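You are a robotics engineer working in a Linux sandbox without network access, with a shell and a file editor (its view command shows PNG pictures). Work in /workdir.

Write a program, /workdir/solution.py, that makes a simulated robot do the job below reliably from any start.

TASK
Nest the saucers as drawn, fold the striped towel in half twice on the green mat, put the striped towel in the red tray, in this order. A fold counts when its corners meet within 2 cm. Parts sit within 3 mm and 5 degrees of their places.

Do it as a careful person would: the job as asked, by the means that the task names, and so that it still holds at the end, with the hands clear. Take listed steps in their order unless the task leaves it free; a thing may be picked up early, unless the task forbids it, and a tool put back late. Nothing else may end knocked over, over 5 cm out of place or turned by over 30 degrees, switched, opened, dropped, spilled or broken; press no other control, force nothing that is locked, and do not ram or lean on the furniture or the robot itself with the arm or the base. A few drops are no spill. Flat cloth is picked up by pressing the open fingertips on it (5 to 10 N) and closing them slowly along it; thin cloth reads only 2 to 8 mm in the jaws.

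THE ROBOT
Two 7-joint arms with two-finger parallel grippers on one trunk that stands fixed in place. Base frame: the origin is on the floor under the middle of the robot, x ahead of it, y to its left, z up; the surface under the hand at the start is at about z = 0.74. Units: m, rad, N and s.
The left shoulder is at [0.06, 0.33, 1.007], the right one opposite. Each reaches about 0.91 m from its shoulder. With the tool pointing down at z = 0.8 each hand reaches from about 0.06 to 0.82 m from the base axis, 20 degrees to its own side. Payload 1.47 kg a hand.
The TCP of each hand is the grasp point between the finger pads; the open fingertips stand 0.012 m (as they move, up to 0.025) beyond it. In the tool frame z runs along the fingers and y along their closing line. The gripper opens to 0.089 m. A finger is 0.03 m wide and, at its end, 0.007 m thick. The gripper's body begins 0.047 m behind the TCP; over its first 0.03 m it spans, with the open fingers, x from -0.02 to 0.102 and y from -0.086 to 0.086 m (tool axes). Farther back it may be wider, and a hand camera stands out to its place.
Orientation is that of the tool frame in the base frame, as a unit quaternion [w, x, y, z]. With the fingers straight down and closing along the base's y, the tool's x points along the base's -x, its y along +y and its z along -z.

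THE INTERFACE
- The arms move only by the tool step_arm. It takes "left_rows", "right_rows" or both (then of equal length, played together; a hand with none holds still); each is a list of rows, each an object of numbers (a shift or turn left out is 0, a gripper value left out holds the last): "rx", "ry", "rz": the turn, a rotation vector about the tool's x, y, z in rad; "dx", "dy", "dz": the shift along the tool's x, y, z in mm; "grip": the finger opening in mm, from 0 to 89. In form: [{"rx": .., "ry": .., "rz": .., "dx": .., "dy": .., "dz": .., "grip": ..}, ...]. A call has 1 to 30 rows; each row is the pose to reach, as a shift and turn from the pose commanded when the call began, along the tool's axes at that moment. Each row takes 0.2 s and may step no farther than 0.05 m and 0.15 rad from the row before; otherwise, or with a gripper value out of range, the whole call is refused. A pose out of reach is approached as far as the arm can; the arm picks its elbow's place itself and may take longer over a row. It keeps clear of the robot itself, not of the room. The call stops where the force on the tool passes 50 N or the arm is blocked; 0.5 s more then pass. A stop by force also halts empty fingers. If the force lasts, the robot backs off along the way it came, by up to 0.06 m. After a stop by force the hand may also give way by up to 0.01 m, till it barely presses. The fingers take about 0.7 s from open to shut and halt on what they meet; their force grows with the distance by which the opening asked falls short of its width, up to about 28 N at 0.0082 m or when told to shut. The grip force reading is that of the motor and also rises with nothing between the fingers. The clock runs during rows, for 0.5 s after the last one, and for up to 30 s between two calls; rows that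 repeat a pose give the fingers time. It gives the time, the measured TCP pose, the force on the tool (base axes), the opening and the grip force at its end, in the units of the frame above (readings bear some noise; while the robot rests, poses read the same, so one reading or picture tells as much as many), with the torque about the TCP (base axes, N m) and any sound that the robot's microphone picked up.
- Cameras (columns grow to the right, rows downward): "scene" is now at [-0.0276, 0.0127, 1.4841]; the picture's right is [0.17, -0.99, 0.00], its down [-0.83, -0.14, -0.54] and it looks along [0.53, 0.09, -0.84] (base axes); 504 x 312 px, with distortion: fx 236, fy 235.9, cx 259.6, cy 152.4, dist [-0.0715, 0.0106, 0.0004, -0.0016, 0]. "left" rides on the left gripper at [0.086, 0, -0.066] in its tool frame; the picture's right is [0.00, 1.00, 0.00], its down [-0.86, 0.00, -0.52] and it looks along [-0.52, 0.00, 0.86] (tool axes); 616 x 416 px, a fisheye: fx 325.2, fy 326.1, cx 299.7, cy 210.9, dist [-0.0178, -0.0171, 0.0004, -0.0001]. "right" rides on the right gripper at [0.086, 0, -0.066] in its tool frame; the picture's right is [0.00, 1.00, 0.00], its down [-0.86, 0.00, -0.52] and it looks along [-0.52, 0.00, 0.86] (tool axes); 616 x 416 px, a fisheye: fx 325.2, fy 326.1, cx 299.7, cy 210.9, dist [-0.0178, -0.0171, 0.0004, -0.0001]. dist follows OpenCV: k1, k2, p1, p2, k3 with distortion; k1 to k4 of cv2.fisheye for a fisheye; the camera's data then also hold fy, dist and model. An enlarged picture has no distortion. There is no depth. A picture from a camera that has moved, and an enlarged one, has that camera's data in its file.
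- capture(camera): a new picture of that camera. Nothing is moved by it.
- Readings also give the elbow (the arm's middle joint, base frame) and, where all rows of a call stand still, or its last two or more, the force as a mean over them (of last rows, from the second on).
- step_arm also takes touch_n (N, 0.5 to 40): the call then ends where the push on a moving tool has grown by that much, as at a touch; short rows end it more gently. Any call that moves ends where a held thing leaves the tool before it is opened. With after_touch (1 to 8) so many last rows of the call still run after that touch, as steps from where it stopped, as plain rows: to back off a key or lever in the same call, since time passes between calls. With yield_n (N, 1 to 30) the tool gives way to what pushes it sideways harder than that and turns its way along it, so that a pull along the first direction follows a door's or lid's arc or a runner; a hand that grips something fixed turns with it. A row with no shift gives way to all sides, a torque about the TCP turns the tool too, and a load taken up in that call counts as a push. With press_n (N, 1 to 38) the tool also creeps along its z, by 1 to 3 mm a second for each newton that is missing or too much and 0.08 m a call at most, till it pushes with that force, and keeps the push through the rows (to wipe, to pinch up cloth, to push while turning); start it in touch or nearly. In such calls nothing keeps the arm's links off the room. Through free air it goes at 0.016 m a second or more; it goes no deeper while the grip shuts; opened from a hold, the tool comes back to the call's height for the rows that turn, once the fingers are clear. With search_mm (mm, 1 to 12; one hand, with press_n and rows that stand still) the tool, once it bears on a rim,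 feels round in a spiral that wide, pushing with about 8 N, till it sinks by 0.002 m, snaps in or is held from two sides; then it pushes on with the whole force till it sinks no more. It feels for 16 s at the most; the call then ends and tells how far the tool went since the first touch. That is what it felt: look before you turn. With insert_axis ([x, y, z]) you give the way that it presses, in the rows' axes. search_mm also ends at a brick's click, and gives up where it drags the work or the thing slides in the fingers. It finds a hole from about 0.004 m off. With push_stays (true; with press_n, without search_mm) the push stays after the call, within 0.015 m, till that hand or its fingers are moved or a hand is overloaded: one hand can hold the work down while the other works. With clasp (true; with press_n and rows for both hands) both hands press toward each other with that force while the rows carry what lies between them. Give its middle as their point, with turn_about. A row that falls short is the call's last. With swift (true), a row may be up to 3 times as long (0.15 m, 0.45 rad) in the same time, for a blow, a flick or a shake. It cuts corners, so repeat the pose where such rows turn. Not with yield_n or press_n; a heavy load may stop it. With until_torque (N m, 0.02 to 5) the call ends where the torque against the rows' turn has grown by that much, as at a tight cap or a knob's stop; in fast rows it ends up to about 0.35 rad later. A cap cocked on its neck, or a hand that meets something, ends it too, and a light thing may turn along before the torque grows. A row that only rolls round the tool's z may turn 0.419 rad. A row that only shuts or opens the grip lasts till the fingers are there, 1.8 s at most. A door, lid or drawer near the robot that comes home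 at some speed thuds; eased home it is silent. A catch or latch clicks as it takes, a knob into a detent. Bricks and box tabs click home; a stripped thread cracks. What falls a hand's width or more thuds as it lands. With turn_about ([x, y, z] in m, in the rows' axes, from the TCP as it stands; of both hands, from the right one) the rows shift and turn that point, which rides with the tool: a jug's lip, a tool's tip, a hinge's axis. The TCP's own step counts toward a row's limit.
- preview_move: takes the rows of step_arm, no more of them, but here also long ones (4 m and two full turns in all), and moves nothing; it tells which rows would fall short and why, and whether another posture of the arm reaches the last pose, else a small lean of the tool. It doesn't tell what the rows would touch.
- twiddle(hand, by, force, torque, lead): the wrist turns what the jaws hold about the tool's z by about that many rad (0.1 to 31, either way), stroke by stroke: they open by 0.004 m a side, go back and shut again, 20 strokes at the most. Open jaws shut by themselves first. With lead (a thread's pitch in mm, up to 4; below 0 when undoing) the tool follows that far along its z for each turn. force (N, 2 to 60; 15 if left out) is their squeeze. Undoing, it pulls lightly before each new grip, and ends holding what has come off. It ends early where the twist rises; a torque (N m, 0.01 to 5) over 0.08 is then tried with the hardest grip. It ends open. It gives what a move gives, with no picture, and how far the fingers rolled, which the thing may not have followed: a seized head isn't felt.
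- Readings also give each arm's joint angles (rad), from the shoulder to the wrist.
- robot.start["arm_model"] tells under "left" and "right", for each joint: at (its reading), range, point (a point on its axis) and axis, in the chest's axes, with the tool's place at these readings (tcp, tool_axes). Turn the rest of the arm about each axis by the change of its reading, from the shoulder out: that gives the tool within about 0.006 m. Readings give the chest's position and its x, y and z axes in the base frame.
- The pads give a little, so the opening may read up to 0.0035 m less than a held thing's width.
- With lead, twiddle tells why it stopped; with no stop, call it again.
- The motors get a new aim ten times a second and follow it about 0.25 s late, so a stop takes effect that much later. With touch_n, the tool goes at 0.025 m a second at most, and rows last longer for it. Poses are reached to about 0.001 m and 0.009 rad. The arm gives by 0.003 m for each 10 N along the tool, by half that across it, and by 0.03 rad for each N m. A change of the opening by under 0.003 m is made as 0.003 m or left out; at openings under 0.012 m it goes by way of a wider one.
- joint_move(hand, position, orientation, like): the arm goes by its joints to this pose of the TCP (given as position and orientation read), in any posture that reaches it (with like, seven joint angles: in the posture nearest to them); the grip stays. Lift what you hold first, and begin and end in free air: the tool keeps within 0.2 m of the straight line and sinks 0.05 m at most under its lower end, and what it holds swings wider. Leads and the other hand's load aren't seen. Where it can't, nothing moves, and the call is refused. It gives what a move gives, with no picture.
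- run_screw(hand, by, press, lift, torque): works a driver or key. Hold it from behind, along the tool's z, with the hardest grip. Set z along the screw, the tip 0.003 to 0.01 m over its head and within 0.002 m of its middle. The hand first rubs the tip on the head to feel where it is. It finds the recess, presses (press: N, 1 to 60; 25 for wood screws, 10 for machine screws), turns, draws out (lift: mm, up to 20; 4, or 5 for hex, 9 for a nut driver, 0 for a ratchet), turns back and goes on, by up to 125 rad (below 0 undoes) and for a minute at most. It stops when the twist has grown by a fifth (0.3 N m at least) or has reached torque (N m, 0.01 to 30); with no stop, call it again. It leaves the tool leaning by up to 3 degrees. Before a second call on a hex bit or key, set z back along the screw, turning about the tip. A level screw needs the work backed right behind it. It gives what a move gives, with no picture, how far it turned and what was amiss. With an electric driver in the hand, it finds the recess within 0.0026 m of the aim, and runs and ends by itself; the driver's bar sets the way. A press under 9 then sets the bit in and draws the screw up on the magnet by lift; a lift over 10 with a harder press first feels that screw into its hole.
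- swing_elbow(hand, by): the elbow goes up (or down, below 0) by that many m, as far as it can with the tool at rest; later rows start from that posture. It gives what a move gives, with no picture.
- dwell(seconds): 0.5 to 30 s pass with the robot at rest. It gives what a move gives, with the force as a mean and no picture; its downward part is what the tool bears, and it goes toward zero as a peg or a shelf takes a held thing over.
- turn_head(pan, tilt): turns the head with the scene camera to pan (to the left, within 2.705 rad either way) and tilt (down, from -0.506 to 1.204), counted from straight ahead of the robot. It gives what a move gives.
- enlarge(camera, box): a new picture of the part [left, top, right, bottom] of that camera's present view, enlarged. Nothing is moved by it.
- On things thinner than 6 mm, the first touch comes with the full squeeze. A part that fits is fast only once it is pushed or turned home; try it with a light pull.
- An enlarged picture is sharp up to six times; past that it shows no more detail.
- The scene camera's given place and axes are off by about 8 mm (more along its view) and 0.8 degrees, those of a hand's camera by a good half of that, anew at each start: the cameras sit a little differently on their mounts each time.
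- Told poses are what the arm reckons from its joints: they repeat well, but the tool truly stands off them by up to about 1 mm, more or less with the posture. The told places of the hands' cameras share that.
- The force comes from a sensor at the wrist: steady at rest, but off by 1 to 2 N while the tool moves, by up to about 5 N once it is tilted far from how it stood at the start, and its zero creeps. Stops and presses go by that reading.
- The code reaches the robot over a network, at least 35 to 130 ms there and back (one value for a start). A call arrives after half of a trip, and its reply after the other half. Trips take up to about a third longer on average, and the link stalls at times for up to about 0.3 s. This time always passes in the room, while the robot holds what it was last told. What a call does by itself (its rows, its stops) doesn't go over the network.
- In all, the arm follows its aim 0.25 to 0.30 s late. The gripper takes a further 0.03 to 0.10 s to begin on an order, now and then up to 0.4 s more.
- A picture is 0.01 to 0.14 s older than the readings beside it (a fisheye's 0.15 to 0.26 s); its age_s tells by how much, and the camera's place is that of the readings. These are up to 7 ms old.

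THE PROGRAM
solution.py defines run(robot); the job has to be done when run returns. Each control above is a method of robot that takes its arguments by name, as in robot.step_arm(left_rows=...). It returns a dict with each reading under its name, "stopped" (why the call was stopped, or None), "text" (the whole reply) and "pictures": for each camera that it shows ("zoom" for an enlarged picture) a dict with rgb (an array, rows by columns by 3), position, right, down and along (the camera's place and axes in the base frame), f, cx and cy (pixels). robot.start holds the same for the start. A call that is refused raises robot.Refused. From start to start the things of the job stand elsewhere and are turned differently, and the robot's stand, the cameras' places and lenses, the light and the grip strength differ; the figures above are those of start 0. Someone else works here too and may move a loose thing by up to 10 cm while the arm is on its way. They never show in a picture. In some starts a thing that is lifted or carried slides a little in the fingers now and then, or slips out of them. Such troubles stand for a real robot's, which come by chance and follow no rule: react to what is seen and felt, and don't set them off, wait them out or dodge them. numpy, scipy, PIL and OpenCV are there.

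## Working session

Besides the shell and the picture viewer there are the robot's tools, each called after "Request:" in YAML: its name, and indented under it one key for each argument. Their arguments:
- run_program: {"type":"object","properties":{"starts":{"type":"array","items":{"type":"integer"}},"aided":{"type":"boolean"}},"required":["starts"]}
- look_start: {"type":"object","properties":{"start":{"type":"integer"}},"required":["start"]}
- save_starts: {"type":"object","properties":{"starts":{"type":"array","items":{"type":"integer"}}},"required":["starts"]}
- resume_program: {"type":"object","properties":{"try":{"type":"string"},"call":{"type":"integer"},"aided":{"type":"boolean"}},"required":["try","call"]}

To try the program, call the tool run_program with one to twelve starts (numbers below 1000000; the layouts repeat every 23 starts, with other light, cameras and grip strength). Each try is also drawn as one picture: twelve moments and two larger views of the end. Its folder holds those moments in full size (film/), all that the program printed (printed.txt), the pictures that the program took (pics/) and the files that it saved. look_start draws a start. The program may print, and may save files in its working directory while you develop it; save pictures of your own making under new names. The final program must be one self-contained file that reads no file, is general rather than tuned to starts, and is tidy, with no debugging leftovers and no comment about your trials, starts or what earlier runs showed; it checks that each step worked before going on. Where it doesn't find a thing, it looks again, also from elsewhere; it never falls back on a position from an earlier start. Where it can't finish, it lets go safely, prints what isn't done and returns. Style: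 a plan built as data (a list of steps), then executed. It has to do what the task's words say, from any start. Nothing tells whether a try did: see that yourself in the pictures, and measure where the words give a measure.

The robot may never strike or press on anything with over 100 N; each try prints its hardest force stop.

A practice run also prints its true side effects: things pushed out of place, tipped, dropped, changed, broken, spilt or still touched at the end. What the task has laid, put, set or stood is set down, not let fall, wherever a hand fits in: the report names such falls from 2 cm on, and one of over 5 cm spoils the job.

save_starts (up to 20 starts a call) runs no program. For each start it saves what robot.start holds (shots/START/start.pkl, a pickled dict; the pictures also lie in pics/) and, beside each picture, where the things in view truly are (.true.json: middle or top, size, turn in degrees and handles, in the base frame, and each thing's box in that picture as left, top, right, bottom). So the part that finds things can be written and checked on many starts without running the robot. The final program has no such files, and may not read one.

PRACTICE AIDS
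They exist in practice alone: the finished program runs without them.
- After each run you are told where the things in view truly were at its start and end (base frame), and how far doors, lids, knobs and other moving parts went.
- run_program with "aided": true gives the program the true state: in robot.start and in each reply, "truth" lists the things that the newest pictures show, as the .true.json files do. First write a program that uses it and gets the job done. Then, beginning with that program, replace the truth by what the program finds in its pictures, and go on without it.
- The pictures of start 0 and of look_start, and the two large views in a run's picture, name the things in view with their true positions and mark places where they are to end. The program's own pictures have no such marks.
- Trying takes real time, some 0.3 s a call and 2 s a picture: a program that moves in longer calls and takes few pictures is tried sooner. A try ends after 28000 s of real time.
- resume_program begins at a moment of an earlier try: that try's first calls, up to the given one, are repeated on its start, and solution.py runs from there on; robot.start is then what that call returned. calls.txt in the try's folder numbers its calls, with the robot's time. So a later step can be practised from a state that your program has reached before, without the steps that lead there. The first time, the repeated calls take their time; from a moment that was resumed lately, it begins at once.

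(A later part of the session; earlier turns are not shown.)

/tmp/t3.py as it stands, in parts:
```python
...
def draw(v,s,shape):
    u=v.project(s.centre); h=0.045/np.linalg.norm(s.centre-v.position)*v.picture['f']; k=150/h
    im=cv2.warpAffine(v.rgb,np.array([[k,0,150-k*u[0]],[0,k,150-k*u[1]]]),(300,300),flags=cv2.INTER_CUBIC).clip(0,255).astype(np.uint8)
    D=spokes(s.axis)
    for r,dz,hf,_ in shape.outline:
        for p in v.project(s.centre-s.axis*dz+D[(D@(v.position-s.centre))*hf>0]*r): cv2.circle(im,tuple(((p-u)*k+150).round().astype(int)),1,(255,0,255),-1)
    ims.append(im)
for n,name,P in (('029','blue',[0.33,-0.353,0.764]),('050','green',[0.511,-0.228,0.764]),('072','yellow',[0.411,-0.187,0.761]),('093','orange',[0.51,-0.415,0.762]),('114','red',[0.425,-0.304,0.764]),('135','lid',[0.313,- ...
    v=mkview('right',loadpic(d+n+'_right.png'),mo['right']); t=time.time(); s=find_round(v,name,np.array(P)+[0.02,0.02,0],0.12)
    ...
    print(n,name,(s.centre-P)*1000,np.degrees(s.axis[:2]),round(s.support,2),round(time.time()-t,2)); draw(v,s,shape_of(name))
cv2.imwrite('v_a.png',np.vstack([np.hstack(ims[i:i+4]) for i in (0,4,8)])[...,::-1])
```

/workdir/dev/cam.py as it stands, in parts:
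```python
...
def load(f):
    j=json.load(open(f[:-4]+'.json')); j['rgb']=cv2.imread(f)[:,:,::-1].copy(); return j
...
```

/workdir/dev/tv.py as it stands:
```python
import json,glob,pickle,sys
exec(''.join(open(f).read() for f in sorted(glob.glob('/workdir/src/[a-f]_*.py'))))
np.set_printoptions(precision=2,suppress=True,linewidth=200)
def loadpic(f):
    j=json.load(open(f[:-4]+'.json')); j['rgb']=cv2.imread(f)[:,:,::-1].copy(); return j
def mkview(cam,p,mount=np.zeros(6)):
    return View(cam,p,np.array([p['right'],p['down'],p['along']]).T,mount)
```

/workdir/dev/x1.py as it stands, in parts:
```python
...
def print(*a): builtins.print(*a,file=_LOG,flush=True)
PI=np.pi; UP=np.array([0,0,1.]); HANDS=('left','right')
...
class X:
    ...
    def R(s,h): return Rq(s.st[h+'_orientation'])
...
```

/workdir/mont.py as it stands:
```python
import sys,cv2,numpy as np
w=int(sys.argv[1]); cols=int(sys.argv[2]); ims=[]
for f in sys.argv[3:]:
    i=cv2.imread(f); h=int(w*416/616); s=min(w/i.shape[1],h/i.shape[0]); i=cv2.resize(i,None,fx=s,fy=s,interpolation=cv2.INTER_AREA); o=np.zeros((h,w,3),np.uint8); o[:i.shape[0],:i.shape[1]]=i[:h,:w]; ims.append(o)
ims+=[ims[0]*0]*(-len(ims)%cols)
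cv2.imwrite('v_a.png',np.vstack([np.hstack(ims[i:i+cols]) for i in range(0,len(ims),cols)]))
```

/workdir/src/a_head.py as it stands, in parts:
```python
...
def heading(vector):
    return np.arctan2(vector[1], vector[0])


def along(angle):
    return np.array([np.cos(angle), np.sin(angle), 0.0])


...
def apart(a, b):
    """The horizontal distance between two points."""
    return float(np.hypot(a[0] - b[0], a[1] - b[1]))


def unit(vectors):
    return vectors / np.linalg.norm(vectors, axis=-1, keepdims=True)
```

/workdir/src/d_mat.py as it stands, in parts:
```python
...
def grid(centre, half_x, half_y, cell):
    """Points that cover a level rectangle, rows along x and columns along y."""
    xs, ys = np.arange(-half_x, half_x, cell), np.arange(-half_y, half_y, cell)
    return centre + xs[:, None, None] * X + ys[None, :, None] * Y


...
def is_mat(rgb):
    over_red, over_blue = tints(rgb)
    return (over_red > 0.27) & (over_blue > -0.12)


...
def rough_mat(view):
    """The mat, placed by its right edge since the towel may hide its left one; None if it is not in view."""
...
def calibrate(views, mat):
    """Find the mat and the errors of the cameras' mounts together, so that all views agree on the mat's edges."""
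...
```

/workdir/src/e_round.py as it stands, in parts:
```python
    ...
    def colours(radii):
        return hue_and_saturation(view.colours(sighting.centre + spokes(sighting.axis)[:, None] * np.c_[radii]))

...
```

View /workdir/v_a.png

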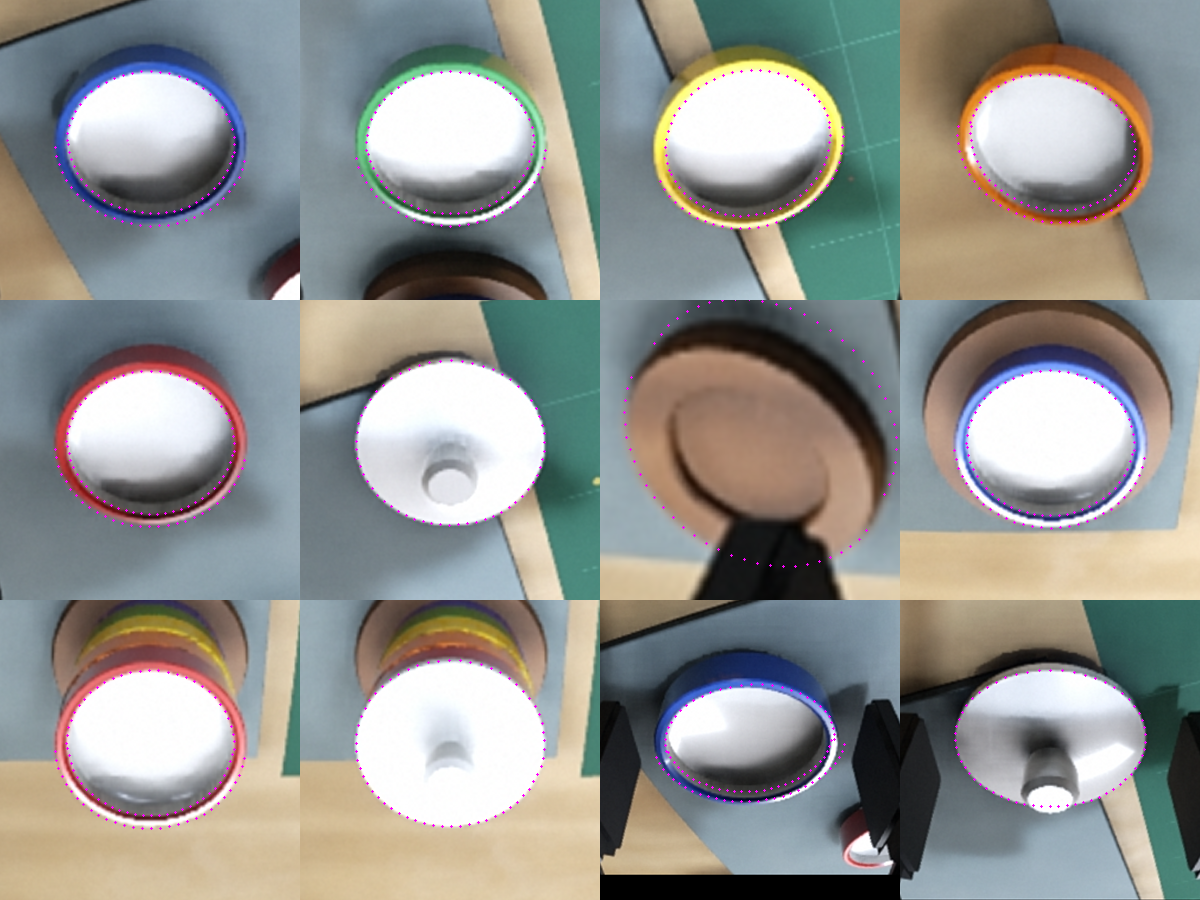

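```bash
cd /workdir && ls runs/085_start0/pics | head -30; ls shots/0 shots/0/pics; python3 -c "
import json
j=json.load(open('shots/0/pics/000_scene.true.json'))
for t in (j if isinstance(j,list) else j['things']): print(t)
" | cut -c1-420
```

```text
000_left.json
000_left.png
000_right.json
000_right.png
000_scene.json
000_scene.png
003_scene.json
003_scene.png
004_zoom.json
004_zoom.png
006_zoom.json
006_zoom.png
011_right.json
011_right.png
015_right.json
015_right.png
020_right.json
020_right.png
023_right.json
023_right.png
029_right.json
029_right.png
032_right.json
032_right.png
035_right.json
035_right.png
039_right.json
039_right.png
045_right.json
045_right.png
shots/0:
pics
start.pkl

shots/0/pics:
000_left.json
000_left.png
000_left.true.json
000_right.json
000_right.png
000_right.true.json
000_scene.json
000_scene.png
000_scene.true.json
{'name': 'blue mixing saucer', 'centre': [0.33, -0.353, 0.755], 'size': [0.058, 0.058, 0.018], 'yaw': -90.0, 'tilt': 0, 'foot_top_z': [0.746, 0.764], 'box': [371, 187, 390, 205]}
{'name': 'green mixing saucer', 'centre': [0.511, -0.228, 0.755], 'size': [0.058, 0.058, 0.018], 'yaw': 159.0, 'tilt': 0, 'foot_top_z': [0.746, 0.764], 'box': [334, 140, 350, 154]}
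{'name': 'yellow mixing saucer', 'centre': [0.411, -0.187, 0.752], 'size': [0.058, 0.058, 0.018], 'yaw': 33.0, 'tilt': 9, 'foot_top_z': [0.737, 0.767], 'box': [323, 161, 340, 177]}
{'name': 'orange mixing saucer', 'centre': [0.51, -0.415, 0.753], 'size': [0.058, 0.058, 0.018], 'yaw': 113.0, 'tilt': 11, 'foot_top_z': [0.737, 0.769], 'box': [383, 147, 399, 162]}
{'name': 'red mixing saucer', 'centre': [0.425, -0.304, 0.755], 'size': [0.058, 0.058, 0.018], 'yaw': 93.0, 'tilt': 0, 'foot_top_z': [0.746, 0.764], 'box': [355, 162, 373, 178]}
{'name': 'saucer lid', 'centre': [0.313, -0.211, 0.76], 'size': [0.057, 0.057, 0.029], 'yaw': 103.0, 'tilt': 0, 'foot_top_z': [0.746, 0.775], 'box': [330, 187, 348, 204]}
{'name': 'striped towel', 'centre': [0.398, 0.346, 0.742], 'corners': [[0.216, 0.176, 0.722], [0.503, 0.114, 0.744], [0.582, 0.52, 0.745], [0.302, 0.575, 0.715]], 'top_z': 0.772, 'own_corners': [[0.582, 0.52, 0.745], [0.302, 0.575, 0.715], [0.216, 0.176, 0.722], [0.503, 0.114, 0.744]], 'lies_open': 1.0, 'box': [125, 110, 253, 207]}
{'name': 'green mat', 'top': [0.475, 0.05, 0.74], 'size': [0.48, 0.4], 'yaw': -90.0}
{'name': 'linen tray', 'top': [0.675, 0.425, 0.744], 'size': [0.204, 0.264], 'yaw': -90.0}
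{'name': 'red tray', 'centre': [0.675, 0.425, 0.752], 'size': [0.21, 0.27, 0.025], 'yaw': -90.0, 'tilt': 0, 'foot_top_z': [0.74, 0.765], 'box': [157, 76, 222, 123]}
{'name': 'saucer board', 'centre': [0.475, -0.305, 0.743], 'size': [0.2, 0.37, 0.006], 'yaw': -90.0, 'tilt': 0, 'foot_top_z': [0.74, 0.746], 'box': [335, 121, 396, 213]}
{'name': 'saucer stand', 'centre': [0.605, -0.257, 0.753], 'size': [0.084, 0.084, 0.014], 'yaw': -90.0, 'tilt': 0, 'foot_top_z': [0.746, 0.76], 'box': [338, 121, 359, 139]}
```

```bash
cd /workdir && python3 mont.py 600 2 runs/085_start0/pics/006_zoom.png runs/085_start0/pics/004_zoom.png shots/5/pics/000_scene.png shots/13/pics/000_scene.png
```

```text
(no output)
```

View /workdir/v_a.png

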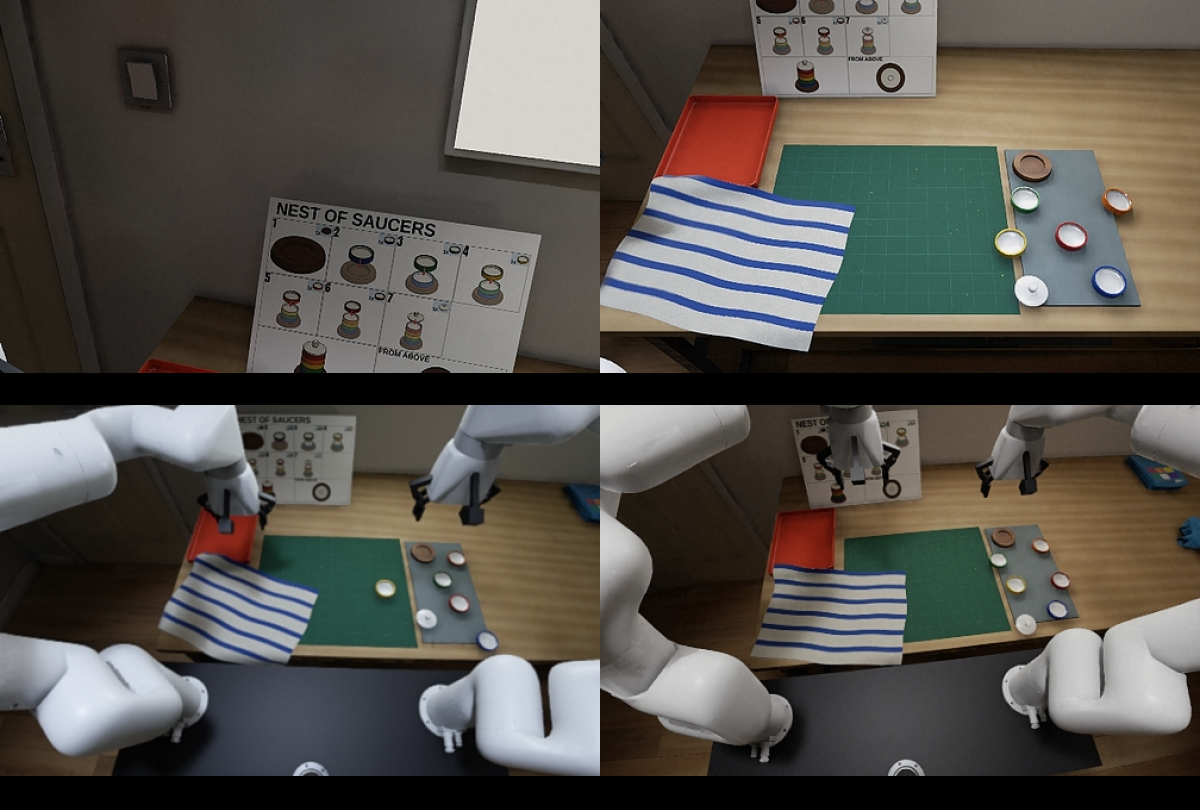

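```bash
cd /workdir && ls runs/085_start0/pics/*.png | sed 's/.*\///; s/_right.png//' | tr '\n' ' '; cat > /tmp/t4.py <<'E'
exec(open('/workdir/dev/tv.py').read())
d='runs/085_start0/pics/'
V=[mkview('scene',loadpic(d+'004_zoom.png'))]+[mkview('right',loadpic(d+n+'_right.png')) for n in ('011','015','020','023')]
m,mo=calibrate(V,rough_mat(V[0])); ims=[]
for n,P in (('029',[0.3302,-0.3523,0.764]),('032',[0.3302,-0.3523,0.764]),('114',[0.4253,-0.3033,0.764]),('116',[0.4253,-0.3033,0.764]),('050',[0.511,-0.2274,0.764]),('053',[0.511,-0.2274,0.764])):
    try: v=mkview('right',loadpic(d+n+'_right.png'),mo['right'])
    except Exception as e: print(n,e); continue
    P=np.array(P); a0=heading(v.position-P); A=a0+np.linspace(-PI/2,1.5*PI,600); R=np.arange(0.015,0.042,0.0002)
    D=np.array([along(a) for a in A]); im=v.colours(P+R[:,None,None]*D[None]).clip(0,255).astype(np.uint8)
    for r in (0.0253,0.029): im[int(round((r-0.015)/0.0002)),::6]=(255,0,255)
    ims.append(im); print(n,np.degrees(np.arctan2(apart(v.position,P),v.position[2]-P[2])))
cv2.imwrite('v_a.png',cv2.resize(np.vstack([np.hstack(ims[i:i+2]) for i in range(0,len(ims)-1,2)]),None,fx=1,fy=1.6)[...,::-1])
E
python3 /tmp/t4.py
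```

```text
000_left.png 000 000_scene.png 003_scene.png 004_zoom.png 006_zoom.png 011 015 020 023 029 032 035 039 045 050 053 056 060 066 072 074 077 081 087 093 095 099 102 108 114 116 120 124 129 135 137 141 144 150 152_scene.png 029 33.18261320590519
032 47.707989655704026
114 32.94448409367956
116 47.802891978630896
050 33.021984496517355
053 47.38929417923722
```

View /workdir/v_a.png

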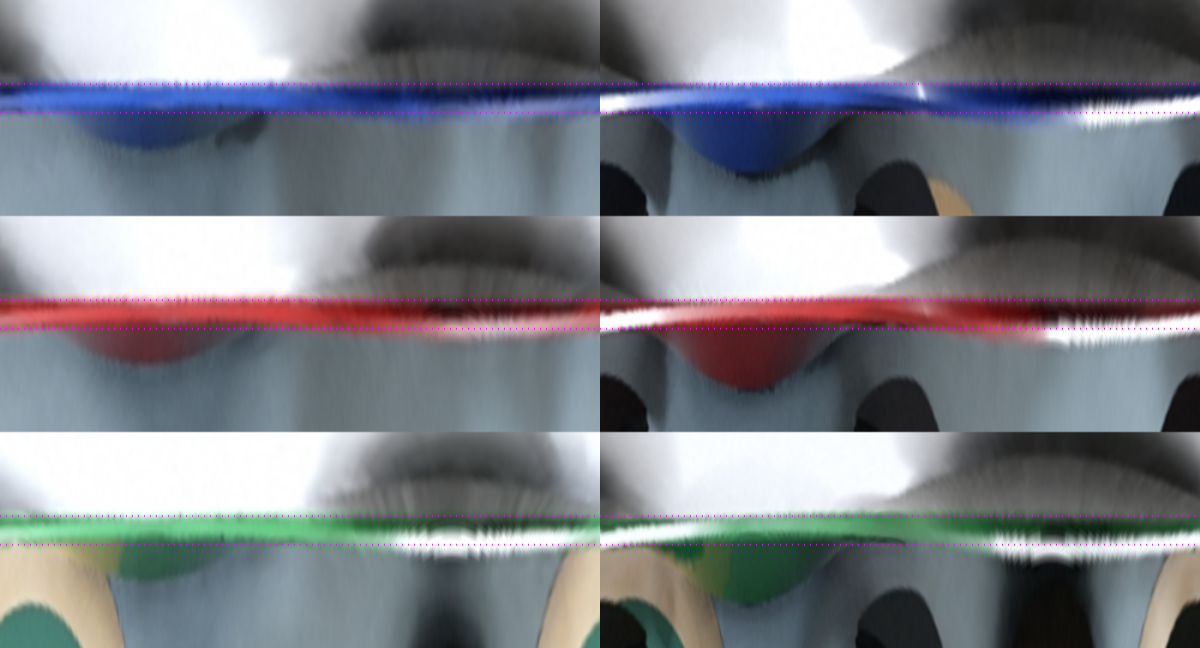

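```bash
cd /workdir && cat > src/e_round.py <<'E'
# ---------------------------------------------------------------------------------------------- round things

# A round thing is placed by the centre of its rim. Its shape gives its radius, the radius of the rim's edge that
# is fitted, the rim's height over its foot, and the depth of the hollow that takes the next thing's foot.
Shape = namedtuple("Shape", "radius edge rim hollow")
Sighting = namedtuple("Sighting", "centre axis support")

SAUCER = Shape(0.029, 0.0253, 0.018, 0.0045)
LID = Shape(0.0285, 0.0285, 0.013, 0.0)
STAND = Shape(0.042, 0.042, 0.014, 0.005)
HUES = {"red": 0, "orange": 25, "yellow": 50, "green": 132, "blue": 224}


def shape_of(name):
    return {"lid": LID, "stand": STAND}.get(name, SAUCER)


def hue_and_saturation(rgb):
    hsv = cv2.cvtColor(np.ascontiguousarray(rgb, np.float32) / 255, cv2.COLOR_RGB2HSV)
    return hsv[..., 0], hsv[..., 1] * hsv[..., 2] / (hsv[..., 2] + 0.05)


def hue_gap(hue, other):
    return np.abs((hue - other + 180) % 360 - 180)


def spokes(axis, count=72):
    first = unit(np.cross(axis, Y))
    angles = np.arange(count) * 2 * PI / count
    return np.cos(angles)[:, None] * first + np.sin(angles)[:, None] * np.cross(axis, first)


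def ring_mean(image, inner, outer, cell):
    reach = np.arange(-int(outer / cell) - 1, int(outer / cell) + 2) * cell
    distance = np.hypot(reach[:, None], reach[None])
    kernel = ((distance >= inner) & (distance <= outer)).astype(np.float32)
    return cv2.filter2D(image.astype(np.float32), -1, kernel / kernel.sum(), borderType=cv2.BORDER_CONSTANT)


def candidates(view, name, centre, half, count=4):
    """The likeliest places of a round thing within a square at the height of centre, the best first."""
    cell = 0.0015
    points = grid(centre, half, half, cell)
    rgb = view.colours(points)
    hue, saturation = hue_and_saturation(rgb)
    if name == "lid":
        pale = rgb.min(-1) / 255 * (saturation < 0.17)
        score = ring_mean(pale, 0.0, 0.026, cell) - ring_mean(pale, 0.031, 0.040, cell)
        score -= 2 * ring_mean(saturation > 0.3, 0.0, 0.026, cell)
        score -= 0.7 * ring_mean((saturation > 0.5) & ~is_mat(rgb), 0.024, 0.031, cell)
    elif name == "stand":
        brown = (hue_gap(hue, 18) < 13) & (saturation > 0.2) & (saturation < 0.7)
        score = ring_mean(brown, 0.0, 0.040, cell) - ring_mean(brown, 0.046, 0.056, cell)
    else:
        tinted = np.clip(saturation - 0.2, 0, 0.4) / 0.4 * np.exp(-(hue_gap(hue, HUES[name]) / 15) ** 2)
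        score = ring_mean(tinted, 0.025, 0.030, cell) - 1.5 * ring_mean(saturation > 0.25, 0.0, 0.021, cell)
    places = []
    while len(places) < count and score.max() > 0.08:
        places.append(points[np.unravel_index(np.argmax(score), score.shape)])
        score[np.linalg.norm(points - places[-1], axis=-1) < 0.03] = 0.0
    return places


def rim_edges(view, shape, centre, axis, search):
    """Rays to the edges that are seen near a rim."""
    offsets = np.arange(-search - 0.001, search + 0.0011, 0.0002)
    lines = centre + spokes(axis)[:, None] * (shape.edge + offsets[:, None])
    rgb = cv2.GaussianBlur(view.colours(lines), (9, 1), 1.5)
    if shape is SAUCER:
        rising = hue_and_saturation(rgb)[1] * 200
    elif shape is LID:
        rising = -rgb.min(-1)
    else:
        rising = rgb[..., 1] * 0.6 - rgb[..., 0] * 1.4
    strength = rising[:, 6:] - rising[:, :-6]
    best = np.argmax(strength * np.exp(-0.5 * (offsets[3:-3] / search) ** 2), axis=1)
    found = []
    for line, profile, i in zip(lines, strength, best):
        if 0 < i < len(profile) - 1 and profile[i] > 10:
            near = slice(max(i - 4, 0), i + 5)
            weights = np.maximum(profile[near] - 0.7 * profile[i], 0)
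            found.append(unit(weights @ line[3:-3][near] / weights.sum() - view.position))
    return np.array(found)


def fit_round(view, shape, centre, axis=Z, height_spread=0.003, tilt_spread=0.2):
    """Fit a rim to the picture, from a guess that is good to some millimetres."""
    def unpack(values):
        return values[:3], unit(np.r_[values[3:], 1.0])

    def misses(values):
        middle, normal = unpack(values)
        offset = view.position - middle
        return np.linalg.norm(offset - rays * (offset @ normal / (rays @ normal))[:, None], axis=1) - shape.edge

    def residuals(values, tolerance):
        miss = misses(values) / tolerance
        return np.r_[0.6 * np.sign(miss) * np.sqrt(np.log1p(miss ** 2)),
                     (values[2] - guess[2]) / height_spread, (values[3:] - guess[3:]) / tilt_spread]

    values = guess = np.r_[centre, axis[:2] / axis[2]]
    for search in (0.006, 0.004, 0.002, 0.001):
        rays = rim_edges(view, shape, *unpack(values), search)
        if len(rays) < 15:
            return Sighting(centre, axis, 0.0)
        values = least_squares(residuals, values, args=(search / 3.5,), x_scale=[0.001] * 3 + [0.03] * 2,
                               max_nfev=15).x
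    return Sighting(*unpack(values), float(np.sum(np.abs(misses(values)) < 0.0006)) / len(spokes(Z)))


def looks_like(view, name, sighting):
    """Whether a fitted rim is well seen and holds the colours of the named thing."""
    def colours(radii):
        return hue_and_saturation(view.colours(sighting.centre + spokes(sighting.axis)[:, None] * np.c_[radii]))

    if sighting.support < 0.45:
        return False
    if name == "stand":
        hue, saturation = colours([0.032, 0.035, 0.038])
        return np.mean((hue_gap(hue, 20) < 16) & (saturation > 0.12)) > 0.5
    if np.median(colours([0.008, 0.014, 0.020])[1]) > 0.25:
        return False
    hue, saturation = colours([0.026, 0.0265] if name == "lid" else [0.026, 0.027, 0.028])
    if name == "lid":
        return np.mean(saturation > 0.3) < 0.2
    return np.mean((saturation > 0.3) & (hue_gap(hue, HUES[name]) < (22 if name in ("green", "blue") else 12))) > 0.35


def find_round(view, name, centre, half, **spreads):
    """The named thing within a square about centre, at about that height; None if it is not seen there."""
    for place in candidates(view, name, centre, half):
        sighting = fit_round(view, shape_of(name), place, **spreads)
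        if looks_like(view, name, sighting):
            return sighting
    return None


E
sed -i 's/    D=spokes(s.axis)/    D=spokes(s.axis)/; /for r,dz,hf,_ in shape.outline/d; s/        for p in v.project(s.centre-s.axis.*hf>0\]\*r):/    for p in v.project(s.centre+D*shape.edge):/' /tmp/t3.py
sed -i "s/('137','lid',\[0.313,-0.211,0.755\]))/('137','lid',[0.313,-0.211,0.759]),('035','blue',[0.33,-0.353,0.794]),('056','green',[0.511,-0.228,0.794]),('074','yellow',[0.411,-0.187,0.761]),('095','orange',[0.51,-0.415,0.762]))/; s/0.313,-0.211,0.755/0.313,-0.211,0.759/; s/0.605,-0.257,0.83\]/0.605,-0.257,0.834]/; s/for i in (0,4,8)/for i in (4,8,12)/" /tmp/t3.py; python3 /tmp/t3.py
```

```text
029 blue [-0.34  0.76  0.91] [-0.74  0.08] 1.0 0.03
050 green [-0.42  0.77  0.64] [-0.12  0.17] 1.0 0.02
072 yellow [ 0.36  1.83 -0.02] [-0.4   8.99] 1.0 0.03
093 orange [-0.21 -0.52  0.67] [ -0.32 -11.24] 0.96 0.03
114 red [0.08 0.79 0.46] [-0.96  0.33] 1.0 0.02
135 lid [-1.35  1.31  0.66] [-0.8   0.51] 1.0 0.03
020 stand [ 6.51 -1.68 -2.44] [-3.15 -2.38] 0.53 0.03
045 blue [ 0.    0.57 -0.11] [-1.06 -0.11] 1.0 0.02
129 red [-0.32  1.17  0.31] [-0.47  0.16] 1.0 0.02
150 lid [-1.06  0.93  0.95] [-1.45  0.48] 1.0 0.03
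032 blue [ 0.34  0.62 -0.12] [-1.1  -0.02] 1.0 0.02
137 lid [-1.22  1.15 -0.86] [-0.27  0.12] 0.92 0.03
035 blue [0.55 1.34 0.83] [-0.27  1.17] 1.0 0.02
056 green [-0.65  2.4   0.9 ] [-1.25  2.26] 0.78 0.03
074 yellow [ 0.6   2.06 -0.24] [-0.6   8.92] 1.0 0.04
095 orange [ 0.05 -0.48  0.51] [ -0.53 -11.29] 0.96 0.03
```

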